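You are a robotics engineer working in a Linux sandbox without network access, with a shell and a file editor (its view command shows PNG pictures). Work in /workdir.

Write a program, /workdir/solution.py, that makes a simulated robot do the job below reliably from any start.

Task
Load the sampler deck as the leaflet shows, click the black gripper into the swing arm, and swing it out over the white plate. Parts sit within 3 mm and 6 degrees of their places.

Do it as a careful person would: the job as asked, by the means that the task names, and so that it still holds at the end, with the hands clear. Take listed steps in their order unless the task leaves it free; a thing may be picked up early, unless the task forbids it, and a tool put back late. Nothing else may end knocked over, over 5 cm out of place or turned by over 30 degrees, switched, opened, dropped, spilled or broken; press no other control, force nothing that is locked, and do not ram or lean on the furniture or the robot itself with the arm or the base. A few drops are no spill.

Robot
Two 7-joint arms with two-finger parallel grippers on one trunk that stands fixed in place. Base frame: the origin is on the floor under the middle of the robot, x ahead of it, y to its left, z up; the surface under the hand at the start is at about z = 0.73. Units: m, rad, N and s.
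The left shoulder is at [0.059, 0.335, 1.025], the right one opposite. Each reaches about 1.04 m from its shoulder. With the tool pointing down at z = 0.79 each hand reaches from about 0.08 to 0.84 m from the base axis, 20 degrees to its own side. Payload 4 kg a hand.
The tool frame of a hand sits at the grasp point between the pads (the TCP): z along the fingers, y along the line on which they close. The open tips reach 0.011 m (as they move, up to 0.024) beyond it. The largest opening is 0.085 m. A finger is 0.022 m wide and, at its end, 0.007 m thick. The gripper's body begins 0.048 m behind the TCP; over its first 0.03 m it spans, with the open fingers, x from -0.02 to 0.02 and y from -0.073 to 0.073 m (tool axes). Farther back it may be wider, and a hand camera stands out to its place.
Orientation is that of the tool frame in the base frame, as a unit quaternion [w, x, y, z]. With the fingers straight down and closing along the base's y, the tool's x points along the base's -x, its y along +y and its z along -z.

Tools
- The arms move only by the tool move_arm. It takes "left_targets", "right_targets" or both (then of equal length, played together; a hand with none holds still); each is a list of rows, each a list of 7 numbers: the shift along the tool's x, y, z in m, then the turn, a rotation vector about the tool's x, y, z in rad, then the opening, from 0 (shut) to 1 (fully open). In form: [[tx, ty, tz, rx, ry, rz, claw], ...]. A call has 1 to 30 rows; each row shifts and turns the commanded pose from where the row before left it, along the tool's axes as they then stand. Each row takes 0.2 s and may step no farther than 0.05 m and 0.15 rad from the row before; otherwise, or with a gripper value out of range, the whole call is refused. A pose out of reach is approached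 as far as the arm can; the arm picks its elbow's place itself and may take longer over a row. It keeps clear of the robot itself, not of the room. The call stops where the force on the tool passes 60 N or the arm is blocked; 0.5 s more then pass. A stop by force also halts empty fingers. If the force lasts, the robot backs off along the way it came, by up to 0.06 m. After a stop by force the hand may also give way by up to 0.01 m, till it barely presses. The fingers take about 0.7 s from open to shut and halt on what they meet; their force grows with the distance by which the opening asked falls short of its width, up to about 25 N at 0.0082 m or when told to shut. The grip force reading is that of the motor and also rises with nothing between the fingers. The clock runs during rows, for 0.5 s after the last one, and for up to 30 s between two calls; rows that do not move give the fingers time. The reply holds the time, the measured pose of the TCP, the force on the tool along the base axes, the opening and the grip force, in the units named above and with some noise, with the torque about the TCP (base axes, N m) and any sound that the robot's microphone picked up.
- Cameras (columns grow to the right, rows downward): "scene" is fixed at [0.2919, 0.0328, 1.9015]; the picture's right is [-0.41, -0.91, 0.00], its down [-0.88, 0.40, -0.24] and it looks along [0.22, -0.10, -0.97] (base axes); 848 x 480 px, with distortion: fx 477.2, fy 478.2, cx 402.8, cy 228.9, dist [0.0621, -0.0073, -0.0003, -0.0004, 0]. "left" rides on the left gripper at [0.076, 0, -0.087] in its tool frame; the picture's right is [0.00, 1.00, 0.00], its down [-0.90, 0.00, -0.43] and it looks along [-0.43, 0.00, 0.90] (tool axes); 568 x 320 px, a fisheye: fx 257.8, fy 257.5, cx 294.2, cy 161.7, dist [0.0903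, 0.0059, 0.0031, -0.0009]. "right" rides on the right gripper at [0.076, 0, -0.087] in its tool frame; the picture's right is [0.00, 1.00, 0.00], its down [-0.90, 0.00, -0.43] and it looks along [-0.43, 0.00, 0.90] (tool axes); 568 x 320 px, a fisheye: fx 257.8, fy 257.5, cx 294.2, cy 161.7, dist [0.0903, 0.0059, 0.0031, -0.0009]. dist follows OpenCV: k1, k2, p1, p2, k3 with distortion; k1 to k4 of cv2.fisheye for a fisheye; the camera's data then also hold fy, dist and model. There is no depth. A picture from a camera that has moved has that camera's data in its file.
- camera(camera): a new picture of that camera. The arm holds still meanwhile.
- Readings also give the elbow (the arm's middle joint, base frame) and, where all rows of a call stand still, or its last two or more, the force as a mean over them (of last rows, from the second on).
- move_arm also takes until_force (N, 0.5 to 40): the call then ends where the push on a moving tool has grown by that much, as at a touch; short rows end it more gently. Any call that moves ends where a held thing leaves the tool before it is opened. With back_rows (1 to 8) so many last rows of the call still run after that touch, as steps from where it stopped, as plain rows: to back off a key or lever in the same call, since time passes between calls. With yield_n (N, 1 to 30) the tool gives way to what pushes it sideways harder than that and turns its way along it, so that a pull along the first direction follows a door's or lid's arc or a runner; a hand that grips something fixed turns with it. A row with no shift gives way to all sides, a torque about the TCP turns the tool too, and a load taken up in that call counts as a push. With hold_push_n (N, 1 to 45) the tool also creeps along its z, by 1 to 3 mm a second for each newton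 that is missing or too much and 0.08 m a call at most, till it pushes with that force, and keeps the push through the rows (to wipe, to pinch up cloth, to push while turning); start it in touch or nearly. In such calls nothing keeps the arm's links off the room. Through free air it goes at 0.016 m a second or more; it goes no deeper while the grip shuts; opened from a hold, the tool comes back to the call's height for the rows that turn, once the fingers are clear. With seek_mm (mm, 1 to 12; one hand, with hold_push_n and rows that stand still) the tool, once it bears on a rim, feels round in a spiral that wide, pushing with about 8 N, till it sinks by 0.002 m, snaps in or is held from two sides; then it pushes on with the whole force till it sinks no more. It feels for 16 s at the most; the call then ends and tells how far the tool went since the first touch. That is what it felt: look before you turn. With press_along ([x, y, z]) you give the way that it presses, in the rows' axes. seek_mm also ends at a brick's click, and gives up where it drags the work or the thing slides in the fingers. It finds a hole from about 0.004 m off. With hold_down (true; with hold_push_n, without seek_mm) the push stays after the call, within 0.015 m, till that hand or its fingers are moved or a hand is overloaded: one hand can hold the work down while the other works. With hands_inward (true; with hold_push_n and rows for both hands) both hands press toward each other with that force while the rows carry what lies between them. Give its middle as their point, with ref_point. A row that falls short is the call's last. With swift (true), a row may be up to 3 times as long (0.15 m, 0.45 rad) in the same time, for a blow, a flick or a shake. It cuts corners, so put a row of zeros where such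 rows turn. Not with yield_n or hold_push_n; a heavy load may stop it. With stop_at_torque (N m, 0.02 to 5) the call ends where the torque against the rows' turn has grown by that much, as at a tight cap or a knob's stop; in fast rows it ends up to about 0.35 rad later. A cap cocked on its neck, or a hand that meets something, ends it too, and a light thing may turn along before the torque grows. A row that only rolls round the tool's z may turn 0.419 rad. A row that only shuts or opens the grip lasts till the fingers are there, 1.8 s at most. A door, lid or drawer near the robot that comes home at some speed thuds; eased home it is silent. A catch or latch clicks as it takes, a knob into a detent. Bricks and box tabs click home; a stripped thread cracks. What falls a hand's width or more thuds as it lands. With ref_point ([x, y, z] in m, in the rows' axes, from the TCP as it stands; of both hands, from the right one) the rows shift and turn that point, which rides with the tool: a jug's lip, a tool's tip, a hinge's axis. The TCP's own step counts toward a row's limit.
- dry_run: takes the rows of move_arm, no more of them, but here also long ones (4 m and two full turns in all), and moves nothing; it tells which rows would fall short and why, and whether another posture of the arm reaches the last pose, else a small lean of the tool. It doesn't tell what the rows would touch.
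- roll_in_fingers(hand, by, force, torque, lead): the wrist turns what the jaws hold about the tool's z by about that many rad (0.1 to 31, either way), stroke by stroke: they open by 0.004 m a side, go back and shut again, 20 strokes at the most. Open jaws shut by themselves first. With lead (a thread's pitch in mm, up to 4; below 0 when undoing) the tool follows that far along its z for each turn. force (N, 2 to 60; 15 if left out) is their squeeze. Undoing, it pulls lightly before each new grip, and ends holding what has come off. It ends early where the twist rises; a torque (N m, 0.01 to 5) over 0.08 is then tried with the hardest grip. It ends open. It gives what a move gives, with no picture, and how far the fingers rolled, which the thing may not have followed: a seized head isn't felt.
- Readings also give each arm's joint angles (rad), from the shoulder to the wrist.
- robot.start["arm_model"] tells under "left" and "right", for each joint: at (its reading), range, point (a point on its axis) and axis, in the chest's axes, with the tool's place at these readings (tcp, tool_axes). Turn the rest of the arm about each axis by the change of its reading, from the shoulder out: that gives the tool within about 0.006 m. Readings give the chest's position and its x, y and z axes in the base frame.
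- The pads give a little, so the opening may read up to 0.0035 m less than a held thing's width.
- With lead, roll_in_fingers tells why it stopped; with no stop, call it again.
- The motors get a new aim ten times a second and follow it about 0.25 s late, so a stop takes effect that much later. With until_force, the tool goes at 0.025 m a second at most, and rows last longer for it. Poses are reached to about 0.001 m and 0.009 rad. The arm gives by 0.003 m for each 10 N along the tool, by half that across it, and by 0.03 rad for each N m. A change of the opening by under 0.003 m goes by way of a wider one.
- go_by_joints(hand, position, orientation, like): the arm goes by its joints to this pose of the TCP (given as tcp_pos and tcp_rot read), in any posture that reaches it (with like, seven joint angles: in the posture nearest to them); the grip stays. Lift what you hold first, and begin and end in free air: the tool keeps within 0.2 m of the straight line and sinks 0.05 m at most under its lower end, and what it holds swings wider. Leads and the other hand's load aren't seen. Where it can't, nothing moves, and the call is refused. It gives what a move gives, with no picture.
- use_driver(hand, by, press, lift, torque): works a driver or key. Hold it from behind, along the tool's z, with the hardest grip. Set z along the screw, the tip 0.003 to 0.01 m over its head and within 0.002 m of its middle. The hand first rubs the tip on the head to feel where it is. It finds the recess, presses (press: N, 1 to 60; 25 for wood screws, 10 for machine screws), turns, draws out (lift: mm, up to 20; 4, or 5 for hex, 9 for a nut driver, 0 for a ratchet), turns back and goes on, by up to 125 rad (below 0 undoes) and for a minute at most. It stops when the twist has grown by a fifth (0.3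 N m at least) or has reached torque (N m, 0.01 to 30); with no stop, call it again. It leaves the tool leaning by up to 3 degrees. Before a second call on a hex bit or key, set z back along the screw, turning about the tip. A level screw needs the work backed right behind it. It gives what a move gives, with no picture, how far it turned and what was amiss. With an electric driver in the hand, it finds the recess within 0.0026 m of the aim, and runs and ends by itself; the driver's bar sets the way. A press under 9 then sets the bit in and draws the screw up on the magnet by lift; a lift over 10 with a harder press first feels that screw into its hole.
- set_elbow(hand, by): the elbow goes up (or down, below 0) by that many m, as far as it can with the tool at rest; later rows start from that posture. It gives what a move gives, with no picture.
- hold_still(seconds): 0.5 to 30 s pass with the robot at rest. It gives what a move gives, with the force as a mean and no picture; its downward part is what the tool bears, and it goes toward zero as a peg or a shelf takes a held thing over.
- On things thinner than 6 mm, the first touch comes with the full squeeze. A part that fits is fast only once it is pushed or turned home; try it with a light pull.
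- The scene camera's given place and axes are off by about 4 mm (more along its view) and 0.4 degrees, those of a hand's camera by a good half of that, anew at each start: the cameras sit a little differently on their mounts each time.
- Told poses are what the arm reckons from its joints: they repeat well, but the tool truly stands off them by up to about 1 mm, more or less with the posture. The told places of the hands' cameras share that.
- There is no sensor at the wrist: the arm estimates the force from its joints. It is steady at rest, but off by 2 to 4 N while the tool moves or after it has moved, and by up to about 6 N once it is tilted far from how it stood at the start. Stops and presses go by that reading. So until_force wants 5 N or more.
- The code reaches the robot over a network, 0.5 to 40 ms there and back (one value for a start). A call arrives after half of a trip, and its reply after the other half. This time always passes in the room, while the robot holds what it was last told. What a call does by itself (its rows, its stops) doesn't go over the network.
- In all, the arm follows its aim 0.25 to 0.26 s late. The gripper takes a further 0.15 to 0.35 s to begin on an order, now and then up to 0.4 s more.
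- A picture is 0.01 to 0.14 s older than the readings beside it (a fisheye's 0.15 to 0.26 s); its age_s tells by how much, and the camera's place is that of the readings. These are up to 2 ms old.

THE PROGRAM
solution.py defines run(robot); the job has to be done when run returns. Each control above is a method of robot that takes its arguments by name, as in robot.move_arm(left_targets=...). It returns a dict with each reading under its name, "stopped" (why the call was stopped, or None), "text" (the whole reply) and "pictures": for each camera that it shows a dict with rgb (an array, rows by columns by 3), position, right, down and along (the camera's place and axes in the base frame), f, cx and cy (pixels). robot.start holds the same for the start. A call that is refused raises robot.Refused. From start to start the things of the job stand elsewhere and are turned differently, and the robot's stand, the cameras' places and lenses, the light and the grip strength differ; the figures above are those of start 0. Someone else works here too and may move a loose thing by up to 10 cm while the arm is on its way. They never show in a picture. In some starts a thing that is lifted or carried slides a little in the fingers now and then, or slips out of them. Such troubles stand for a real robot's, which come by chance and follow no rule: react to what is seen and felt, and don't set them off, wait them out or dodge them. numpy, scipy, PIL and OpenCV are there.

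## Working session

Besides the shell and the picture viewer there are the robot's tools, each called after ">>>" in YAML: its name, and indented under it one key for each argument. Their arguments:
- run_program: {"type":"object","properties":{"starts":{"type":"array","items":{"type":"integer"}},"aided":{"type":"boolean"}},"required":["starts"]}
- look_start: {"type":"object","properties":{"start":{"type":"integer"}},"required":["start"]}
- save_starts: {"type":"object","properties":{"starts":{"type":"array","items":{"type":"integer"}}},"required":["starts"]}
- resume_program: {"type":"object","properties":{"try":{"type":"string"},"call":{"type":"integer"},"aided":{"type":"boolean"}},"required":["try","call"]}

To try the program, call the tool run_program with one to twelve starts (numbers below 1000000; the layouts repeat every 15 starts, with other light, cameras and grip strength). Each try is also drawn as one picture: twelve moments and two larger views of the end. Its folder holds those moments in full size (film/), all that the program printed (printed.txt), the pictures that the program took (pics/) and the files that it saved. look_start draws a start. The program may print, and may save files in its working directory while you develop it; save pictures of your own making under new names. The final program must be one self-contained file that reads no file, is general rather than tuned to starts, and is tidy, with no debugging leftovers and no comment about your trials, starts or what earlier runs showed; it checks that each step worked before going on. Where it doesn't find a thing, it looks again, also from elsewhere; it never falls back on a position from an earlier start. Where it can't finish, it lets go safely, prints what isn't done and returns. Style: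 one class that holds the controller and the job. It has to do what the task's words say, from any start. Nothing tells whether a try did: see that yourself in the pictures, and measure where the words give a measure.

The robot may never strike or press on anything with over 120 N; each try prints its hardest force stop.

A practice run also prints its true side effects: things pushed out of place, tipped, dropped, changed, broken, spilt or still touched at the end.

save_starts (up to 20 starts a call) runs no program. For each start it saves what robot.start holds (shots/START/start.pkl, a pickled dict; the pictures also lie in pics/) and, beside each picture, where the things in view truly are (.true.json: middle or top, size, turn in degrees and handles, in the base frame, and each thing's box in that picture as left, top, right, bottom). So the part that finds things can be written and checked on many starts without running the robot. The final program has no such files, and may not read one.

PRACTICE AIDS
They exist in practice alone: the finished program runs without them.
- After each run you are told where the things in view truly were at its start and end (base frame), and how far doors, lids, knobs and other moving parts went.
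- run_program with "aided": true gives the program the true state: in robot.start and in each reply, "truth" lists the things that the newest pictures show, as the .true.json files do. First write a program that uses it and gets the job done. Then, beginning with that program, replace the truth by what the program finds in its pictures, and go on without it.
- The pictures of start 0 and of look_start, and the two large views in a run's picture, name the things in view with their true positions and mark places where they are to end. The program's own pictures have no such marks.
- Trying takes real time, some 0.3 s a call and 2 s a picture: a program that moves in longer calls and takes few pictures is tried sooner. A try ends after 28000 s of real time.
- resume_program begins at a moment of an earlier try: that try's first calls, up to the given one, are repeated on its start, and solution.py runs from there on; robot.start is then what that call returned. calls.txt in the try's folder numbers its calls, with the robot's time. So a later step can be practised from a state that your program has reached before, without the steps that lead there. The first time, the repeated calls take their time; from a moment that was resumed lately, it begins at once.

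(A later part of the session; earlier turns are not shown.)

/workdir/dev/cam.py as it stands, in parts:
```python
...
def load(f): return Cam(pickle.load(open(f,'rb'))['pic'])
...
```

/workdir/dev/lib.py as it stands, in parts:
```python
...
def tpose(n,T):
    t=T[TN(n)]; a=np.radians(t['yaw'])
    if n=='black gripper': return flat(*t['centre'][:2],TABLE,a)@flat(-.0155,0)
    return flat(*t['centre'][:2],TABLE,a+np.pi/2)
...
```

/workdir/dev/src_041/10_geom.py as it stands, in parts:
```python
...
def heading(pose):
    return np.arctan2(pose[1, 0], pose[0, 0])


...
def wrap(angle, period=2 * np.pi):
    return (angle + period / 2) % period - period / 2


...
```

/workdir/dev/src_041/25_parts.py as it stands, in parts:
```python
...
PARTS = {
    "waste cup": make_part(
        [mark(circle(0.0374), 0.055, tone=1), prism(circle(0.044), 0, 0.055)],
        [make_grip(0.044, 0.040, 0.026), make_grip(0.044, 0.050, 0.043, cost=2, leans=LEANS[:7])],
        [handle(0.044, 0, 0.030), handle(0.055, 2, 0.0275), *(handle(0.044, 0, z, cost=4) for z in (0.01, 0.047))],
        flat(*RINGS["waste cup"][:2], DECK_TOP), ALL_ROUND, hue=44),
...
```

>>> run_program:
  starts: [136,137,138,139,140,141,142,143,144,145,146,147]

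```text
start 136: the program ran to its end; ended at 536 s after 260 calls; force stops 0; side effects: none; picture: runs/043_start136/film.png
truly, at the start (base frame, m): tip rack middle [0.568, 0.345, 0.757], turned -164.0 degrees; tube block middle [0.638, 0.2, 0.745], turned 90.0 degrees; blue trough middle [0.66, 0.336, 0.751], turned -174.0 degrees; orange trough middle [0.391, 0.046, 0.751], turned 6.0 degrees; assay plate middle [0.667, -0.288, 0.739], turned -89.0 degrees; plate cover middle [0.428, -0.356, 0.741], turned 142.0 degrees; dye vial middle [0.445, -0.114, 0.761], turned 0.0 degrees; waste cup middle [0.785, -0.314, 0.757], turned -101.0 degrees; red cryo tube middle [0.732, 0.382, 0.762], turned 159.0 degrees; yellow cryo tube middle [0.829, 0.223, 0.762], turned -14.0 degrees; green cryo tube middle [0.716, -0.073, 0.762], turned 163.0 degrees; purple cryo tube middle [0.716, 0.091, 0.762], turned -14.0 degrees; plate gripper middle [0.349, -0.14, 0.782], turned -140.0 degrees; swing arm middle [0.655, -0.15, 0.849], turned to 0.0 degrees (shut 0.0, open 90.0); roller middle [0.495, -0.451, 0.742], turned -90.0 degrees; cryo tube stand middle [0.74, 0.275, 0.742], turned -90.0 degrees
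truly, at the end (base frame, m): tip rack middle [0.545, 0.125, 0.769], turned -90.0 degrees; tube block middle [0.545, 0.056, 0.757], turned 90.0 degrees; blue trough middle [0.545, 0.0, 0.763], turned -90.0 degrees; orange trough middle [0.545, -0.052, 0.763], turned 90.0 degrees; assay plate middle [0.545, -0.125, 0.751], turned -90.0 degrees; plate cover middle [0.546, -0.125, 0.763], turned -90.0 degrees; dye vial middle [0.647, 0.029, 0.773], turned -135.0 degrees; waste cup middle [0.647, 0.115, 0.77], turned -86.0 degrees; red cryo tube middle [0.505, 0.056, 0.778], turned 160.0 degrees; yellow cryo tube middle [0.531, 0.056, 0.778], turned 31.0 degrees; green cryo tube middle [0.558, 0.056, 0.778], turned 163.0 degrees; purple cryo tube middle [0.586, 0.056, 0.778], turned -119.0 degrees; plate gripper middle [0.56, -0.125, 0.832], turned 0.0 degrees; green fitting middle [0.398, 0.58, 0.736], turned 0.0 degrees; blue fitting middle [0.361, 0.568, 0.736], turned 0.0 degrees; roller middle [0.495, -0.535, 0.742], turned -90.0 degrees
truly, parts that move: swing arm turns from 0 (shut) to 90 (open) degrees: 0 at the start, 0 to 90 on the way, 90 at the end
Setback with the blue trough: the grip has the wrong width.
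The deck is loaded and the gripper is swung out over the plate.

start 137: the program ran to its end; ended at 544 s after 265 calls; force stops 0; side effects: none; picture: runs/043_start137/film.png
truly, at the start (base frame, m): tip rack middle [0.372, -0.026, 0.757], turned -58.0 degrees; tube block middle [0.45, 0.284, 0.745], turned -14.0 degrees; blue trough middle [0.624, 0.201, 0.751], turned 94.0 degrees; orange trough middle [0.359, 0.107, 0.751], turned 99.0 degrees; assay plate middle [0.569, -0.402, 0.739], turned -155.0 degrees; plate cover middle [0.717, -0.366, 0.741], turned 117.0 degrees; dye vial middle [0.601, -0.27, 0.761], turned -124.0 degrees; waste cup middle [0.878, -0.356, 0.757], turned -150.0 degrees; red cryo tube middle [0.619, 0.263, 0.762], turned -170.0 degrees; yellow cryo tube middle [0.669, 0.288, 0.762], turned 115.0 degrees; green cryo tube middle [0.797, 0.355, 0.762], turned -89.0 degrees; purple cryo tube middle [0.447, 0.149, 0.762], turned 66.0 degrees; plate gripper middle [0.468, -0.243, 0.782], turned -142.0 degrees; swing arm middle [0.655, -0.2, 0.849], turned to 0.0 degrees (shut 0.0, open 90.0); cryo tube stand middle [0.74, 0.225, 0.742], turned -90.0 degrees
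truly, at the end (base frame, m): tip rack middle [0.545, 0.075, 0.769], turned 90.0 degrees; tube block middle [0.545, 0.006, 0.757], turned -90.0 degrees; blue trough middle [0.545, -0.05, 0.763], turned -90.0 degrees; orange trough middle [0.545, -0.102, 0.763], turned 90.0 degrees; assay plate middle [0.545, -0.175, 0.751], turned -90.0 degrees; plate cover middle [0.545, -0.175, 0.763], turned 90.0 degrees; dye vial middle [0.648, -0.02, 0.773], turned -123.0 degrees; waste cup middle [0.647, 0.066, 0.77], turned -179.0 degrees; red cryo tube middle [0.505, 0.006, 0.778], turned -170.0 degrees; yellow cryo tube middle [0.532, 0.005, 0.778], turned 115.0 degrees; green cryo tube middle [0.559, 0.005, 0.778], turned -89.0 degrees; purple cryo tube middle [0.586, 0.006, 0.778], turned 6.0 degrees; plate gripper middle [0.56, -0.175, 0.832], turned 0.0 degrees; green fitting middle [0.398, 0.53, 0.736], turned 0.0 degrees; blue fitting middle [0.361, 0.518, 0.736], turned 0.0 degrees; roller middle [0.495, -0.543, 0.742], turned -90.0 degrees
truly, parts that move: swing arm turns from 0 (shut) to 90 (open) degrees: 0 at the start, 0 to 90 on the way, 90 at the end
Setback with the tube block: the grip has the wrong width.
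The deck is loaded and the gripper is swung out over the plate.

start 138: the program ran to its end; ended at 528 s after 261 calls; force stops 0; side effects: none; picture: runs/043_start138/film.png
truly, at the start (base frame, m): tip rack middle [0.593, 0.283, 0.757], turned 85.0 degrees; tube block middle [0.65, 0.162, 0.745], turned 85.0 degrees; blue trough middle [0.429, 0.201, 0.751], turned 178.0 degrees; orange trough middle [0.699, 0.284, 0.751], turned -148.0 degrees; assay plate middle [0.632, -0.296, 0.739], turned -106.0 degrees; plate cover middle [0.822, -0.362, 0.741], turned -64.0 degrees; dye vial middle [0.645, -0.416, 0.761], turned -13.0 degrees; waste cup middle [0.836, -0.457, 0.757], turned 95.0 degrees; red cryo tube middle [0.457, 0.34, 0.762], turned 52.0 degrees; yellow cryo tube middle [0.93, 0.173, 0.762], turned -180.0 degrees; green cryo tube middle [0.435, 0.094, 0.762], turned 50.0 degrees; purple cryo tube middle [0.51, 0.319, 0.762], turned 100.0 degrees; plate gripper middle [0.428, -0.053, 0.782], turned -101.0 degrees; swing arm middle [0.705, -0.2, 0.849], turned to 0.0 degrees (shut 0.0, open 90.0); cryo tube stand middle [0.79, 0.225, 0.742], turned -90.0 degrees; deck leaflet middle [0.894, -0.068, 0.863], turned -90.0 degrees
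truly, at the end (base frame, m): tip rack middle [0.595, 0.075, 0.769], turned 90.0 degrees; tube block middle [0.595, 0.006, 0.757], turned 90.0 degrees; blue trough middle [0.595, -0.049, 0.763], turned 90.0 degrees; orange trough middle [0.595, -0.102, 0.763], turned 90.0 degrees; assay plate middle [0.595, -0.175, 0.751], turned -90.0 degrees; plate cover middle [0.596, -0.176, 0.763], turned -90.0 degrees; dye vial middle [0.697, -0.019, 0.773], turned 92.0 degrees; waste cup middle [0.696, 0.065, 0.77], turned 155.0 degrees; red cryo tube middle [0.555, 0.006, 0.778], turned 157.0 degrees; yellow cryo tube middle [0.581, 0.006, 0.778], turned -164.0 degrees; green cryo tube middle [0.608, 0.006, 0.778], turned 110.0 degrees; purple cryo tube middle [0.636, 0.006, 0.778], turned 40.0 degrees; plate gripper middle [0.61, -0.175, 0.832], turned 0.0 degrees; blue fitting middle [0.411, 0.518, 0.736], turned 0.0 degrees; green fitting middle [0.448, 0.53, 0.736], turned 0.0 degrees; yellow fitting middle [0.374, 0.53, 0.736], turned 0.0 degrees
truly, parts that move: swing arm turns from 0 (shut) to 90 (open) degrees: 0 at the start, 0 to 90 on the way, 90 at the end
The deck is loaded and the gripper is swung out over the plate.

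start 139: the program ran to its end; ended at 568 s after 301 calls; force stops 0; side effects: none; picture: runs/043_start139/film.png
truly, at the start (base frame, m): tip rack middle [0.595, 0.398, 0.757], turned 5.0 degrees; tube block middle [0.439, 0.052, 0.745], turned 104.0 degrees; blue trough middle [0.762, 0.142, 0.751], turned -171.0 degrees; orange trough middle [0.451, 0.257, 0.751], turned -169.0 degrees; assay plate middle [0.723, -0.375, 0.739], turned -148.0 degrees; plate cover middle [0.672, -0.258, 0.741], turned -85.0 degrees; dye vial middle [0.597, -0.333, 0.761], turned 6.0 degrees; waste cup middle [0.831, -0.305, 0.757], turned 79.0 degrees; red cryo tube middle [0.64, 0.207, 0.762], turned -97.0 degrees; yellow cryo tube middle [0.722, 0.388, 0.762], turned 88.0 degrees; green cryo tube middle [0.669, 0.333, 0.762], turned -142.0 degrees; purple cryo tube middle [0.882, 0.225, 0.762], turned -64.0 degrees; plate gripper middle [0.493, -0.353, 0.782], turned -146.0 degrees; swing arm middle [0.705, -0.15, 0.849], turned to 0.0 degrees (shut 0.0, open 90.0); roller middle [0.545, -0.451, 0.742], turned -90.0 degrees; cryo tube stand middle [0.79, 0.275, 0.742], turned -90.0 degrees
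truly, at the end (base frame, m): tip rack middle [0.595, 0.125, 0.769], turned 90.0 degrees; tube block middle [0.595, 0.056, 0.757], turned -90.0 degrees; blue trough middle [0.595, 0.0, 0.763], turned -90.0 degrees; orange trough middle [0.595, -0.052, 0.763], turned -90.0 degrees; assay plate middle [0.595, -0.125, 0.751], turned -90.0 degrees; plate cover middle [0.594, -0.125, 0.763], turned -90.0 degrees; dye vial middle [0.697, 0.03, 0.773], turned -9.0 degrees; waste cup middle [0.697, 0.115, 0.77], turned 94.0 degrees; red cryo tube middle [0.555, 0.056, 0.778], turned -98.0 degrees; yellow cryo tube middle [0.582, 0.056, 0.778], turned 88.0 degrees; green cryo tube middle [0.608, 0.056, 0.778], turned -142.0 degrees; purple cryo tube middle [0.636, 0.057, 0.778], turned 12.0 degrees; plate gripper middle [0.61, -0.125, 0.832], turned 0.0 degrees; blue fitting middle [0.411, 0.568, 0.736], turned 0.0 degrees; yellow fitting middle [0.374, 0.58, 0.736], turned 0.0 degrees; white fitting middle [0.337, 0.568, 0.736], turned 0.0 degrees
truly, parts that move: swing arm turns from 0 (shut) to 90 (open) degrees: 0 at the start, 0 to 90 on the way, 90 at the end
Setback with the plate cover: it jams.
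The deck is loaded and the gripper is swung out over the plate.

start 140: the program ran to its end; ended at 558 s after 297 calls; force stops 0; side effects: none; picture: runs/043_start140/film.png
truly, at the start (base frame, m): tip rack middle [0.329, 0.205, 0.757], turned -30.0 degrees; tube block middle [0.557, 0.386, 0.745], turned 80.0 degrees; blue trough middle [0.646, 0.537, 0.751], turned -68.0 degrees; orange trough middle [0.669, 0.384, 0.751], turned -32.0 degrees; assay plate middle [0.85, -0.166, 0.739], turned 113.0 degrees; plate cover middle [0.55, -0.148, 0.741], turned -70.0 degrees; dye vial middle [0.799, -0.273, 0.761], turned 116.0 degrees; waste cup middle [0.674, -0.073, 0.757], turned -152.0 degrees; red cryo tube middle [0.796, 0.443, 0.762], turned 164.0 degrees; yellow cryo tube middle [0.714, 0.248, 0.762], turned -15.0 degrees; green cryo tube middle [0.722, 0.082, 0.762], turned 169.0 degrees; purple cryo tube middle [0.791, 0.574, 0.762], turned -152.0 degrees; plate gripper middle [0.346, 0.085, 0.782], turned 137.0 degrees; swing arm middle [0.655, 0.0, 0.849], turned to 0.0 degrees (shut 0.0, open 90.0); cryo tube stand middle [0.74, 0.425, 0.742], turned -90.0 degrees
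truly, at the end (base frame, m): tip rack middle [0.545, 0.275, 0.769], turned 90.0 degrees; tube block middle [0.545, 0.206, 0.757], turned 90.0 degrees; blue trough middle [0.545, 0.151, 0.763], turned -90.0 degrees; orange trough middle [0.545, 0.098, 0.763], turned 90.0 degrees; assay plate middle [0.545, 0.025, 0.751], turned 90.0 degrees; plate cover middle [0.545, 0.025, 0.763], turned -90.0 degrees; dye vial middle [0.646, 0.18, 0.773], turned -168.0 degrees; waste cup middle [0.647, 0.265, 0.77], turned 148.0 degrees; red cryo tube middle [0.504, 0.206, 0.778], turned 149.0 degrees; yellow cryo tube middle [0.532, 0.206, 0.778], turned -15.0 degrees; green cryo tube middle [0.559, 0.206, 0.778], turned 170.0 degrees; purple cryo tube middle [0.586, 0.207, 0.778], turned 89.0 degrees; plate gripper middle [0.56, 0.025, 0.832], turned 0.0 degrees; rotor disc middle [0.525, -0.66, 0.739], turned -90.0 degrees; blue fitting middle [0.361, 0.718, 0.736], turned 0.0 degrees; green fitting middle [0.398, 0.73, 0.736], turned 0.0 degrees
truly, parts that move: swing arm turns from 0 (shut) to 90 (open) degrees: 0 at the start, 0 to 90 on the way, 90 at the end
Setback with the plate cover: it is not where it was.
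The deck is loaded and the gripper is swung out over the plate.

start 141: the program ran to its end; ended at 504 s after 258 calls; force stops 0; side effects: none; picture: runs/043_start141/film.png
truly, at the start (base frame, m): tip rack middle [0.403, 0.0, 0.757], turned 79.0 degrees; tube block middle [0.41, 0.23, 0.745], turned 6.0 degrees; blue trough middle [0.434, 0.093, 0.751], turned 121.0 degrees; orange trough middle [0.633, 0.258, 0.751], turned -83.0 degrees; assay plate middle [0.652, -0.386, 0.739], turned -109.0 degrees; plate cover middle [0.652, -0.237, 0.741], turned -85.0 degrees; dye vial middle [0.653, -0.309, 0.761], turned 12.0 degrees; waste cup middle [0.804, -0.403, 0.757], turned 176.0 degrees; red cryo tube middle [0.721, 0.342, 0.762], turned -141.0 degrees; yellow cryo tube middle [0.532, 0.276, 0.762], turned -15.0 degrees; green cryo tube middle [0.867, 0.154, 0.762], turned 20.0 degrees; purple cryo tube middle [0.666, 0.175, 0.762], turned 116.0 degrees; plate gripper middle [0.403, -0.19, 0.782], turned 55.0 degrees; swing arm middle [0.705, -0.15, 0.849], turned to 0.0 degrees (shut 0.0, open 90.0); roller middle [0.545, -0.451, 0.742], turned -90.0 degrees
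truly, at the end (base frame, m): tip rack middle [0.595, 0.125, 0.769], turned 90.0 degrees; tube block middle [0.595, 0.056, 0.757], turned -90.0 degrees; blue trough middle [0.595, 0.0, 0.763], turned -90.0 degrees; orange trough middle [0.595, -0.052, 0.763], turned -90.0 degrees; assay plate middle [0.595, -0.124, 0.751], turned -90.0 degrees; plate cover middle [0.596, -0.124, 0.763], turned -90.0 degrees; dye vial middle [0.696, 0.031, 0.773], turned -48.0 degrees; waste cup middle [0.696, 0.115, 0.77], turned -124.0 degrees; red cryo tube middle [0.554, 0.056, 0.778], turned -141.0 degrees; yellow cryo tube middle [0.581, 0.056, 0.778], turned -15.0 degrees; green cryo tube middle [0.609, 0.056, 0.778], turned 36.0 degrees; purple cryo tube middle [0.636, 0.056, 0.778], turned 161.0 degrees; plate gripper middle [0.61, -0.125, 0.832], turned 0.0 degrees; blue fitting middle [0.411, 0.568, 0.736], turned 0.0 degrees; yellow fitting middle [0.374, 0.58, 0.736], turned 0.0 degrees; green fitting middle [0.448, 0.58, 0.736], turned 0.0 degrees
truly, parts that move: swing arm turns from 0 (shut) to 90 (open) degrees: 0 at the start, 0 to 90 on the way, 90 at the end
Setback with the tube block: it is not where it was.
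The deck is loaded and the gripper is swung out over the plate.

start 142: the program ran to its end; ended at 485 s after 246 calls; force stops 0; side effects: none; picture: runs/043_start142/film.png
truly, at the start (base frame, m): tip rack middle [0.455, 0.331, 0.757], turned -176.0 degrees; tube block middle [0.432, 0.156, 0.745], turned -11.0 degrees; blue trough middle [0.606, 0.302, 0.751], turned -99.0 degrees; orange trough middle [0.621, 0.399, 0.751], turned 117.0 degrees; assay plate middle [0.35, -0.29, 0.739], turned -45.0 degrees; plate cover middle [0.631, -0.243, 0.741], turned -85.0 degrees; dye vial middle [0.682, -0.407, 0.761], turned -31.0 degrees; waste cup middle [0.603, -0.401, 0.757], turned 96.0 degrees; red cryo tube middle [0.714, 0.127, 0.762], turned -174.0 degrees; yellow cryo tube middle [0.65, 0.214, 0.762], turned -110.0 degrees; green cryo tube middle [0.504, 0.215, 0.762], turned -125.0 degrees; purple cryo tube middle [0.605, 0.225, 0.762], turned 42.0 degrees; plate gripper middle [0.775, -0.324, 0.782], turned -151.0 degrees; swing arm middle [0.655, -0.15, 0.849], turned to 0.0 degrees (shut 0.0, open 90.0); cryo tube stand middle [0.74, 0.275, 0.742], turned -90.0 degrees; roller middle [0.495, -0.451, 0.742], turned -90.0 degrees
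truly, at the end (base frame, m): tip rack middle [0.545, 0.125, 0.769], turned -90.0 degrees; tube block middle [0.545, 0.056, 0.757], turned 90.0 degrees; blue trough middle [0.545, 0.0, 0.763], turned -90.0 degrees; orange trough middle [0.545, -0.052, 0.763], turned 90.0 degrees; assay plate middle [0.545, -0.125, 0.751], turned 90.0 degrees; plate cover middle [0.546, -0.124, 0.763], turned -90.0 degrees; dye vial middle [0.647, 0.031, 0.773], turned -31.0 degrees; waste cup middle [0.647, 0.116, 0.77], turned -145.0 degrees; red cryo tube middle [0.506, 0.056, 0.778], turned 172.0 degrees; yellow cryo tube middle [0.532, 0.056, 0.778], turned -125.0 degrees; green cryo tube middle [0.559, 0.056, 0.778], turned -20.0 degrees; purple cryo tube middle [0.586, 0.057, 0.778], turned -17.0 degrees; plate gripper middle [0.56, -0.125, 0.832], turned 0.0 degrees; green fitting middle [0.398, 0.58, 0.736], turned 0.0 degrees; blue fitting middle [0.361, 0.568, 0.736], turned 0.0 degrees; roller middle [0.495, -0.535, 0.742], turned -90.0 degrees
truly, parts that move: swing arm turns from 0 (shut) to 90 (open) degrees: 0 at the start, 0 to 90 on the way, 90 at the end
The deck is loaded and the gripper is swung out over the plate.

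start 143: the program ran to its end; ended at 489 s after 243 calls; force stops 0; side effects: none; picture: runs/043_start143/film.png
truly, at the start (base frame, m): tip rack middle [0.723, 0.379, 0.757], turned -101.0 degrees; tube block middle [0.459, 0.171, 0.745], turned -7.0 degrees; blue trough middle [0.392, 0.007, 0.751], turned -113.0 degrees; orange trough middle [0.533, 0.298, 0.751], turned 147.0 degrees; assay plate middle [0.548, -0.398, 0.739], turned -119.0 degrees; plate cover middle [0.619, -0.292, 0.741], turned -79.0 degrees; dye vial middle [0.699, -0.377, 0.761], turned 149.0 degrees; waste cup middle [0.871, -0.341, 0.757], turned 152.0 degrees; red cryo tube middle [0.318, 0.218, 0.762], turned -137.0 degrees; yellow cryo tube middle [0.714, -0.081, 0.762], turned -178.0 degrees; green cryo tube middle [0.882, 0.231, 0.762], turned 98.0 degrees; purple cryo tube middle [0.651, 0.152, 0.762], turned 7.0 degrees; plate gripper middle [0.391, -0.169, 0.782], turned 36.0 degrees; swing arm middle [0.655, -0.2, 0.849], turned to 0.0 degrees (shut 0.0, open 90.0)
truly, at the end (base frame, m): tip rack middle [0.545, 0.075, 0.769], turned -90.0 degrees; tube block middle [0.545, 0.006, 0.757], turned 90.0 degrees; blue trough middle [0.545, -0.05, 0.763], turned -90.0 degrees; orange trough middle [0.545, -0.102, 0.763], turned -90.0 degrees; assay plate middle [0.545, -0.175, 0.751], turned -90.0 degrees; plate cover middle [0.545, -0.175, 0.763], turned -90.0 degrees; dye vial middle [0.647, -0.02, 0.773], turned -106.0 degrees; waste cup middle [0.647, 0.066, 0.77], turned 122.0 degrees; red cryo tube middle [0.504, 0.006, 0.778], turned -2.0 degrees; yellow cryo tube middle [0.532, 0.007, 0.778], turned 152.0 degrees; green cryo tube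 middle [0.559, 0.006, 0.778], turned 98.0 degrees; purple cryo tube middle [0.587, 0.007, 0.778], turned -8.0 degrees; plate gripper middle [0.56, -0.175, 0.832], turned 0.0 degrees; green fitting middle [0.398, 0.53, 0.736], turned 0.0 degrees; roller middle [0.495, -0.543, 0.742], turned -90.0 degrees; roller middle [0.495, -0.585, 0.742], turned -90.0 degrees
truly, parts that move: swing arm turns from 0 (shut) to 90 (open) degrees: 0 at the start, 0 to 90 on the way, 90 at the end
The deck is loaded and the gripper is swung out over the plate.

start 144: the program ran to its end; ended at 526 s after 260 calls; force stops 0; side effects: none; picture: runs/043_start144/film.png
truly, at the start (base frame, m): tip rack middle [0.368, 0.121, 0.757], turned -71.0 degrees; tube block middle [0.616, 0.373, 0.745], turned 177.0 degrees; blue trough middle [0.448, 0.299, 0.751], turned 19.0 degrees; orange trough middle [0.786, 0.457, 0.751], turned 138.0 degrees; assay plate middle [0.583, -0.295, 0.739], turned -74.0 degrees; plate cover middle [0.647, -0.199, 0.741], turned -85.0 degrees; dye vial middle [0.367, -0.298, 0.761], turned 27.0 degrees; waste cup middle [0.824, -0.259, 0.757], turned -82.0 degrees; red cryo tube middle [0.696, 0.14, 0.762], turned 127.0 degrees; yellow cryo tube middle [0.528, 0.281, 0.762], turned 143.0 degrees; green cryo tube middle [0.859, 0.286, 0.762], turned 169.0 degrees; purple cryo tube middle [0.634, 0.233, 0.762], turned 41.0 degrees; plate gripper middle [0.38, -0.122, 0.782], turned -73.0 degrees; swing arm middle [0.655, -0.1, 0.849], turned to 0.0 degrees (shut 0.0, open 90.0); cryo tube stand middle [0.74, 0.325, 0.742], turned -90.0 degrees; green fitting middle [0.398, 0.63, 0.736], turned 0.0 degrees
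truly, at the end (base frame, m): tip rack middle [0.545, 0.175, 0.769], turned 90.0 degrees; tube block middle [0.545, 0.106, 0.757], turned -90.0 degrees; blue trough middle [0.545, 0.05, 0.763], turned 90.0 degrees; orange trough middle [0.545, -0.002, 0.763], turned 90.0 degrees; assay plate middle [0.545, -0.074, 0.751], turned 90.0 degrees; plate cover middle [0.546, -0.074, 0.763], turned 90.0 degrees; dye vial middle [0.648, 0.081, 0.773], turned -48.0 degrees; waste cup middle [0.647, 0.165, 0.77], turned -112.0 degrees; red cryo tube middle [0.505, 0.106, 0.778], turned 156.0 degrees; yellow cryo tube middle [0.531, 0.106, 0.778], turned 173.0 degrees; green cryo tube middle [0.558, 0.106, 0.778], turned -176.0 degrees; purple cryo tube middle [0.586, 0.107, 0.778], turned 56.0 degrees; plate gripper middle [0.56, -0.075, 0.832], turned 0.0 degrees; green fitting middle [0.398, 0.63, 0.736], turned 0.0 degrees; blue fitting middle [0.361, 0.618, 0.736], turned 0.0 degrees; roller middle [0.495, -0.485, 0.742], turned -90.0 degrees
truly, parts that move: swing arm turns from 0 (shut) to 90 (open) degrees: 0 at the start, 0 to 90 on the way, 90 at the end
The deck is loaded and the gripper is swung out over the plate.

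start 145: the program ran to its end; ended at 473 s after 244 calls; force stops 0; side effects: none; picture: runs/043_start145/film.png
truly, at the start (base frame, m): tip rack middle [0.5, 0.181, 0.757], turned 40.0 degrees; tube block middle [0.407, -0.03, 0.745], turned -2.0 degrees; blue trough middle [0.752, 0.263, 0.751], turned 89.0 degrees; orange trough middle [0.603, 0.102, 0.751], turned -178.0 degrees; assay plate middle [0.752, -0.493, 0.739], turned -105.0 degrees; plate cover middle [0.901, -0.475, 0.741], turned 10.0 degrees; dye vial middle [0.52, -0.49, 0.761], turned -151.0 degrees; waste cup middle [0.689, -0.391, 0.757], turned -14.0 degrees; red cryo tube middle [0.479, -0.063, 0.762], turned -52.0 degrees; yellow cryo tube middle [0.965, 0.161, 0.762], turned -171.0 degrees; green cryo tube middle [0.717, 0.203, 0.762], turned -75.0 degrees; purple cryo tube middle [0.759, 0.154, 0.762], turned 122.0 degrees; plate gripper middle [0.47, -0.143, 0.782], turned 105.0 degrees; swing arm middle [0.755, -0.3, 0.849], turned to 0.0 degrees (shut 0.0, open 90.0); blue fitting middle [0.461, 0.418, 0.736], turned 0.0 degrees
truly, at the end (base frame, m): tip rack middle [0.645, -0.025, 0.769], turned 90.0 degrees; tube block middle [0.645, -0.094, 0.757], turned -90.0 degrees; blue trough middle [0.645, -0.15, 0.763], turned 90.0 degrees; orange trough middle [0.645, -0.202, 0.763], turned 90.0 degrees; assay plate middle [0.645, -0.275, 0.751], turned -90.0 degrees; plate cover middle [0.646, -0.275, 0.763], turned 90.0 degrees; dye vial middle [0.747, -0.119, 0.773], turned -137.0 degrees; waste cup middle [0.748, -0.035, 0.77], turned 31.0 degrees; red cryo tube middle [0.605, -0.093, 0.778], turned -112.0 degrees; yellow cryo tube middle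 [0.632, -0.093, 0.778], turned -141.0 degrees; green cryo tube middle [0.659, -0.094, 0.778], turned -123.0 degrees; purple cryo tube middle [0.686, -0.095, 0.778], turned 122.0 degrees; plate gripper middle [0.66, -0.275, 0.832], turned 0.0 degrees; yellow fitting middle [0.424, 0.43, 0.736], turned 0.0 degrees; red fitting middle [0.35, 0.43, 0.736], turned 0.0 degrees; white fitting middle [0.387, 0.418, 0.736], turned 0.0 degrees
truly, parts that move: swing arm turns from 0 (shut) to 90 (open) degrees: 0 at the start, 0 to 90 on the way, 90 at the end
The deck is loaded and the gripper is swung out over the plate.

start 146: the program ran to its end; ended at 510 s after 251 calls; force stops 0; side effects: none; picture: runs/043_start146/film.png
truly, at the start (base frame, m): tip rack middle [0.623, 0.186, 0.757], turned -41.0 degrees; tube block middle [0.491, 0.152, 0.745], turned -87.0 degrees; blue trough middle [0.291, -0.05, 0.751], turned 1.0 degrees; orange trough middle [0.551, 0.321, 0.751], turned -99.0 degrees; assay plate middle [0.393, -0.173, 0.739], turned -6.0 degrees; plate cover middle [0.567, -0.372, 0.741], turned -96.0 degrees; dye vial middle [0.871, -0.453, 0.761], turned -68.0 degrees; waste cup middle [0.746, -0.532, 0.757], turned 160.0 degrees; red cryo tube middle [0.813, 0.17, 0.762], turned 152.0 degrees; yellow cryo tube middle [0.708, -0.101, 0.762], turned -106.0 degrees; green cryo tube middle [0.806, 0.248, 0.762], turned -3.0 degrees; plate gripper middle [0.646, -0.46, 0.782], turned -94.0 degrees; swing arm middle [0.655, -0.25, 0.849], turned to 0.0 degrees (shut 0.0, open 90.0); cryo tube stand middle [0.74, 0.175, 0.742], turned -90.0 degrees
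truly, at the end (base frame, m): tip rack middle [0.545, 0.025, 0.769], turned 90.0 degrees; tube block middle [0.545, -0.044, 0.757], turned -90.0 degrees; blue trough middle [0.545, -0.1, 0.763], turned -90.0 degrees; orange trough middle [0.545, -0.152, 0.763], turned -90.0 degrees; assay plate middle [0.545, -0.225, 0.751], turned -90.0 degrees; plate cover middle [0.546, -0.225, 0.763], turned -90.0 degrees; dye vial middle [0.648, -0.07, 0.773], turned -8.0 degrees; waste cup middle [0.647, 0.015, 0.77], turned -110.0 degrees; red cryo tube middle [0.505, -0.044, 0.778], turned 167.0 degrees; yellow cryo tube middle [0.533, -0.044, 0.778], turned -106.0 degrees; green cryo tube middle [0.559, -0.044, 0.778], turned -3.0 degrees; purple cryo tube middle [0.586, -0.044, 0.778], turned -63.0 degrees; plate gripper middle [0.56, -0.225, 0.832], turned 0.0 degrees; roller middle [0.495, -0.551, 0.742], turned -90.0 degrees; green fitting middle [0.398, 0.48, 0.736], turned 0.0 degrees; roller middle [0.495, -0.593, 0.742], turned -90.0 degrees
truly, parts that move: swing arm turns from 0 (shut) to 90 (open) degrees: 0 at the start, 0 to 90 on the way, 90 at the end
The deck is loaded and the gripper is swung out over the plate.

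start 147: the program ran to its end; ended at 761 s after 405 calls; force stops 0; side effects: none; picture: runs/043_start147/film.png
truly, at the start (base frame, m): tip rack middle [0.37, 0.151, 0.757], turned 28.0 degrees; tube block middle [0.363, -0.05, 0.745], turned 38.0 degrees; blue trough middle [0.558, 0.055, 0.751], turned -93.0 degrees; orange trough middle [0.54, 0.221, 0.751], turned -108.0 degrees; assay plate middle [0.39, -0.263, 0.739], turned 110.0 degrees; plate cover middle [0.635, -0.412, 0.741], turned -97.0 degrees; dye vial middle [0.728, -0.292, 0.761], turned 32.0 degrees; waste cup middle [0.755, -0.524, 0.757], turned 32.0 degrees; red cryo tube middle [0.648, 0.221, 0.762], turned -179.0 degrees; yellow cryo tube middle [0.721, 0.269, 0.762], turned 141.0 degrees; green cryo tube middle [0.464, 0.111, 0.762], turned 174.0 degrees; purple cryo tube middle [0.681, 0.084, 0.762], turned 138.0 degrees; plate gripper middle [0.597, -0.518, 0.782], turned -139.0 degrees; swing arm middle [0.655, -0.3, 0.849], turned to 0.0 degrees (shut 0.0, open 90.0); blue fitting middle [0.361, 0.418, 0.736], turned 0.0 degrees; green fitting middle [0.398, 0.43, 0.736], turned 0.0 degrees
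truly, at the end (base frame, m): tip rack middle [0.545, -0.025, 0.769], turned 90.0 degrees; tube block middle [0.545, -0.094, 0.757], turned 90.0 degrees; blue trough middle [0.545, -0.15, 0.763], turned -90.0 degrees; orange trough middle [0.545, -0.202, 0.763], turned -90.0 degrees; assay plate middle [0.545, -0.275, 0.751], turned -90.0 degrees; plate cover middle [0.546, -0.275, 0.763], turned -90.0 degrees; dye vial middle [0.647, -0.12, 0.773], turned 47.0 degrees; waste cup middle [0.647, -0.035, 0.77], turned 1.0 degrees; red cryo tube middle [0.504, -0.094, 0.778], turned -89.0 degrees; yellow cryo tube middle [0.532, -0.094, 0.778], turned 141.0 degrees; green cryo tube middle [0.559, -0.093, 0.778], turned 114.0 degrees; purple cryo tube middle [0.585, -0.094, 0.778], turned 93.0 degrees; plate gripper middle [0.56, -0.275, 0.832], turned 0.0 degrees; roller middle [0.495, -0.601, 0.742], turned -90.0 degrees; roller middle [0.495, -0.643, 0.742], turned -90.0 degrees; green fitting middle [0.398, 0.43, 0.736], turned 0.0 degrees
truly, parts that move: swing arm turns from 0 (shut) to 90 (open) degrees: 0 at the start, 0 to 90 on the way, 90 at the end
Setback with the tube block: it is not where it was.
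Setback with the plate cover: it is not where it was.
Setback with the plate cover: it jams.
The deck is loaded and the gripper is swung out over the plate.
```

```bash
cd /workdir && sort -n /tmp/o0 /tmp/o1 | grep -v "^#" | awk '{if($3=="[]") n++; else print} END{print n" clean"}'
```

```text
0 0 ['orange trough:room(yellow tube)', 'orange trough:NOPLAN[0.212, 0.44]'] 56s
8 8 ['orange trough:room(red tube)', 'orange trough:NOPLAN[0.232, 0.369]'] 46s
23 8 ['assay plate:NOPLAN[0.255, -0.358]'] 35s
55 10 ['assay plate:room(plate cover)', 'assay plate:NOPLAN[0.174, -0.314]'] 31s
59 14 ['orange trough:room(green tube)', 'orange trough:NOPLAN[0.256, 0.43]'] 44s
58 clean
```

```bash
cd /workdir && cat src/15_arm.py; sed -n 98,106p src/20_models.py
```

```text
# ---------------------------------------------------------------- the arms
# A station is a tool pose as [x, y, z, yaw, lean toward x, lean toward y]. The yaw counts on past half a turn, as
# the wrist does; at 0 the hand's camera stands toward the robot.

SIDE = {"left": 1, "right": -1}
OTHER = {"left": "right", "right": "left"}
DOWN = np.diag([-1.0, 1.0, -1.0])
BONES = (0.421, 0.314)  # upper arm and forearm
SHOULDER = np.array([0.059, 0.335, 1.025])  # of the left arm


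def station_pose(station):
    return frame(station[:3], turning((station[5], -station[4], 0)) @ turning((0, 0, station[3])) @ DOWN)


def pose_station(pose, near_yaw):
    """The station of a pose, with the yaw that is nearest to a given one."""
    along = pose[:3, 2]
    lean = unit(along[:2]) * np.arccos(np.clip(-along[2], -1, 1))
    yaw = heading(turning((-lean[1], lean[0], 0)) @ pose[:3, :3] @ DOWN)
    return np.array([*pose[:3, 3], near_yaw + wrap(yaw - near_yaw), *lean])


def told_tool(reply, hand):
    """A tool's pose as the robot reports it."""
    w, x, y, z = reply[hand + "_tcp_rot"]
    return frame(reply[hand + "_tcp_pos"], Rotation.from_quat([x, y, z, w]).as_matrix())


def shifted(station, shift):
    return station + np.r_[shift, 0, 0, 0]


def arm_span(hand, station):
    """The line from the shoulder to the wrist."""
    return apply(station_pose(station), (0, 0, -0.31)) - SHOULDER * (1, SIDE[hand], 1)


def posture(hand, station):
    """The arm with its elbow on top: its length, the upper arm's rise, the wrist's bend downward and its twist."""
    span = arm_span(hand, station)
    length, azimuth = np.linalg.norm(span), np.arctan2(span[1], span[0])
    rise, fall = (np.arccos(np.clip((a * a + length ** 2 - b * b) / (2 * a * length), -1, 1))
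                  for a, b in (BONES, BONES[::-1]))
    elevation = np.arcsin(span[2] / length)
    forearm = turning((0, 0, azimuth)) @ turning((0, np.pi / 2 - elevation + fall, 0))
    x, _, z = forearm.T @ station_pose(station)[:3, :3]
    twist = station[3] - azimuth
    twist += wrap(np.arctan2(-z[1], -z[0]) - twist)
    return Record(length=length, rise=np.degrees(elevation + rise), bend=np.degrees(np.arctan2(x[2], z[2])),
                  twist=np.degrees(SIDE[hand] * twist), elbow=SHOULDER[2] + BONES[0] * np.sin(elevation + rise))


def strain(hand, station):
    """How near a station is to the arm's limits and singular postures: 0 at ease, over 1 out of reach."""
    arm = posture(hand, station)
    to_other_shoulder = np.linalg.norm(arm_span(OTHER[hand], station))
    return max(0, (arm.length - 0.66) / 0.06, (0.33 - arm.length) / 0.06, (arm.rise - 72) / 10, (22 - arm.bend) / 16,
               (arm.bend - 95) / 15, (50 - arm.twist) / 40, (arm.twist - 290) / 45, (0.42 - to_other_shoulder) / 0.1)


def within_reach(hand, station):
    """The station, drawn toward the shoulder or pushed from it as far as the arm demands."""
    span = arm_span(hand, station)
    outward = np.r_[unit(span[:2]), 0]
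    station = shifted(station, -max(np.linalg.norm(span[:2]) - np.sqrt(0.72 ** 2 - span[2] ** 2), 0) * outward)
    while posture(hand, station).rise > 81.5:
        station = shifted(station, 0.01 * outward)
    return station


def viewpoint(hand, target, distance, yaw, lean_x=0.0, lean_y=0.0):
    """The station from which the hand's camera looks at a point; angles in degrees."""
    station = np.r_[target, np.radians([yaw, lean_x, lean_y])]
    station[:3] = apply(station_pose(station), np.array([0.43, 0, -0.903]) * distance - (0.076, 0, -0.087))
    return within_reach(hand, station)


def interpolate(stations, step=0.047, turn=0.12):
    """Evenly spaced stations along a path, without its first."""
    result = []
    for a, b in zip(stations, stations[1:]):
        size = max(np.linalg.norm((b - a)[:3]) / step, np.linalg.norm((b - a)[3:]) / turn)
        result += list(np.linspace(a, b, int(np.ceil(size - 0.002)) + 1)[1:])
    return result or [stations[-1]]


def tool_rows(stations, opening):
    """The rows of move_arm that lead from the first station through the others."""
    poses = [station_pose(station) for station in stations]
    steps = [inverse(a) @ b for a, b in zip(poses, poses[1:])]
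    return [np.r_[step[:3, 3], turn_of(step), min(opening / OPEN, 1)].tolist() for step in steps]


POST = shape(prism(rectangle(0.044, 0.044), 0, 0.007), prism(rectangle(0.025, 0.025), 0, 0.091))
# What the hands keep clear of round the deck: the red post, the bench's other gear and its back
FIXTURES = [(POST, flat(-0.09, -0.235)),
            block((0.145, 0.185), (0.219, 0.351), 0.024), block((-0.228, -0.142), (0.465, 0.7), 0.12),
            block((-0.14, -0.02), (0.525, 0.7), 0.12), block((-0.1, 0.09), (-0.57, -0.435), 0.03),
            block((-0.08, 0.09), (-0.7, -0.57), 0.08), block((0.39, 0.5), (-0.8, 0.8), 0.3),
            (LEAFLET, flat(0.105, 0.715)), (LEAFLET, flat(0.165, -0.68))]
```

```bash
cd /workdir && cat > dev/lay.py <<'E'
exec(open('/workdir/dev/lib.py').read())
base=[]
for s in range(15):
    d=pickle.load(open(f'/workdir/set/{s}.pkl','rb')); base.append((d['deck'],{n:tpose(n,d['truth']) for n in PARTS}))
C=pickle.load(open('/workdir/dev/drops.pkl','rb')); FIX={}
for s,n,p in C: FIX.setdefault(s,{k:p[k] for k in ('deck','leaflet','swing arm')})
pickle.dump((base,FIX),open('/workdir/dev/layouts.pkl','wb'))
for n in PARTS:
    rel=np.array([(base[s][1][n]-base[s][0])[:2,3] for s in range(15)]); print(n,'rel x',rel[:,0].min().round(3),rel[:,0].max().round(3),'y',rel[:,1].min().round(3),rel[:,1].max().round(3))
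rows=[]
for s in range(15):
    for n in PARTS:
        p=base[s][1][n]; sh=min((np.array([.059,y]) for y in (.335,-.335)),key=lambda q:np.linalg.norm(p[:2,3]-q)); v=p[:2,3]-sh; r=np.linalg.norm(v)
        if r>0.66 and not PARTS[n].round: rows.append((round(r,3),s,n,np.round((p-base[s][0])[:2,3],2).tolist(),round(abs(np.degrees(wrap(heading(p)-np.arctan2(v[1],v[0]),np.pi))))))
for r in sorted(rows,reverse=True): print(*r)
print([np.round(b[0][:2,3],3).tolist() for b in base])
E
python3 dev/lay.py
```

```text
waste cup rel x 0.014 0.304 y -0.423 -0.213
dye vial rel x -0.208 0.296 y -0.414 -0.105
tube block rel x -0.268 0.063 y -0.019 0.344
blue trough rel x -0.284 0.137 y 0.059 0.459
orange trough rel x -0.215 0.211 y 0.055 0.43
tip rack rel x -0.246 0.148 y 0.01 0.438
purple tube rel x -0.136 0.28 y 0.058 0.434
green tube rel x -0.19 0.307 y -0.064 0.415
yellow tube rel x -0.094 0.305 y -0.022 0.429
red tube rel x -0.275 0.26 y 0.098 0.4
assay plate rel x -0.225 0.275 y -0.38 -0.064
plate cover rel x -0.147 0.226 y -0.347 -0.227
black gripper rel x -0.231 0.213 y -0.348 0.022
0.853 10 plate cover [0.23, -0.31] 71
0.809 5 assay plate [0.28, -0.31] 11
0.763 3 plate cover [0.2, -0.3] 28
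0.737 9 orange trough [0.21, 0.42] 38
0.73 7 black gripper [0.21, -0.31] 28
0.729 4 blue trough [0.14, 0.15] 66
0.711 10 assay plate [0.08, -0.33] 2
0.697 10 blue trough [0.08, 0.42] 5
0.684 13 orange trough [0.17, 0.42] 36
0.665 8 tip rack [0.15, 0.44] 15
0.665 4 assay plate [0.1, -0.36] 55
[[0.625, -0.061], [0.575, -0.009], [0.574, -0.06], [0.625, -0.061], [0.625, -0.009], [0.575, 0.14], [0.626, -0.01], [0.575, -0.01], [0.575, -0.059], [0.575, 0.041], [0.675, -0.16], [0.575, -0.109], [0.575, -0.16], [0.576, -0.06], [0.575, -0.16]]
```

```bash
cd /workdir && sort -n /tmp/o0 /tmp/o1 | grep -v "^#" | awk '{if($3=="[]") n++; else print} END{print n" clean"}' | tee dev/t46_base.txt; pgrep -f t46.py; grep -n "def hand_points" -B32 -A22 src/20_models.py | sed -n 1,70p
```

```text
0 0 ['orange trough:room(yellow tube)', 'orange trough:NOPLAN[0.212, 0.44]'] 56s
8 8 ['orange trough:room(red tube)', 'orange trough:NOPLAN[0.232, 0.369]'] 46s
23 8 ['assay plate:NOPLAN[0.255, -0.358]'] 35s
55 10 ['assay plate:room(plate cover)', 'assay plate:NOPLAN[0.174, -0.314]'] 31s
59 14 ['orange trough:room(green tube)', 'orange trough:NOPLAN[0.256, 0.43]'] 44s
70 clean
13996
13998
13999
1-# ---------------------------------------------------------------- the robot's hand
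2-
3-def tip_reach(opening):
4-    """How far the finger tips stand beyond the TCP at an opening."""
5-    return np.sqrt(0.057 ** 2 - (opening / 2 - 0.0045) ** 2) - 0.0322
6-
7-
8-def finger_outlines(opening):
9-    """Corner points of the convex pieces of the gripper, in the tool frame."""
10-    inner, tip = opening / 2, tip_reach(opening)
11-    sections = [(0.012, [(inner, tip), (inner + 0.008, tip), (inner, tip - 0.039), (inner + 0.008, tip - 0.039)]),
12-                (0.009, [(inner + 0.007, tip - 0.002), (inner + 0.015, tip - 0.008), (inner + 0.015, tip - 0.04),
13-                         (inner + 0.007, tip - 0.04)]),
14-                (0.020, [(inner + 0.002, tip - 0.040), (inner + 0.012, tip - 0.037), (0.022, -0.085), (0.004, -0.08)]),
15-                (0.015, [(inner + 0.01, tip - 0.04), (inner + 0.033, tip - 0.044), (0.07, -0.085), (0.02, -0.085)])]
16-    pieces = [np.array([(x, side * y, z) for y, z in outline for x in (-half, half)])
17-              for half, outline in sections for side in (-1, 1)]
18-    return pieces + [np.array([(x, y, z) for x in (-0.02, 0.02) for y in (-0.04, 0.04) for z in (-0.062, -0.085)])]
19-
20-
21-@lru_cache
22:def hand_points(opening):
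23-    """Points all over the gripper, its camera and the wrist, in the tool frame."""
24-    def box(xs, half, zs):
25-        return np.array([(x, y, z) for x in xs for y in (-half, half) for z in zs])
26-
27-    pieces = [*finger_outlines(opening), box((-0.056, -0.03), 0.016, (-0.078, -0.13)),
28-              box((0.063, 0.1), 0.013, (-0.08, -0.12)), box((0.035, 0.084), 0.045, (-0.123, -0.175))]
29-    points = [np.linspace(a, b, int(np.linalg.norm(a - b) / 0.009) + 2)
30-              for piece in pieces for a, b in combinations(piece, 2)]
31-    points += [np.c_[circle(0.08 if z > -0.25 else 0.1), np.full(24, z)] for z in np.arange(-0.088, -0.36, -0.016)]
32-    points = np.concatenate(points)
33-    return points[np.unique((points / (0.006, 0.004, 0.006)).round(), axis=0, return_index=True)[1]]
34-
35-
36-# ---------------------------------------------------------------- the things of the job
37-# Each thing has its origin under its middle and its long side along x. Places are given in the deck's frame.
38-
39-DECK_SIZE = np.array([0.210, 0.350])
40-DECK_TOP = 0.012
41-PIVOT = (0.080, -0.115)  # the axis of the swing arm
42-SLOT_X = -0.030
43-# What the leaflet puts into slots 1 to 5 (y, length, width) and into the two rings (x, y, outer diameter)
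44-SLOTS = {"tip rack": (0.135, 0.100, 0.050), "tube block": (0.066, 0.112, 0.034), "blue trough": (0.010, 0.100, 0.028),
```

```bash
cd /workdir && md5sum solution.py dev/final_041.py && diff -r src dev/src_041 && echo same; pgrep -fa t46; wc -l solution.py src/*.py; ls runs 2>/dev/null | tail -5; ls | head -50
```

```text
ec73f0afad38aadd53de4a863affc608  solution.py
ec73f0afad38aadd53de4a863affc608  dev/final_041.py
same
13996 /bin/bash dev/both.sh dev/t46.py
  1862 solution.py
    46 src/00_head.py
   173 src/10_geom.py
    94 src/15_arm.py
   106 src/20_models.py
   120 src/25_parts.py
   140 src/30_vision.py
   275 src/35_search.py
   243 src/40_plan.py
   315 src/50_robot.py
   372 src/55_job.py
  3746 total
043_start143
043_start144
043_start145
043_start146
043_start147
__pycache__
build.sh
data
dev
final.sh
pics
runs
set
shots
solution.py
src
start0
v
```

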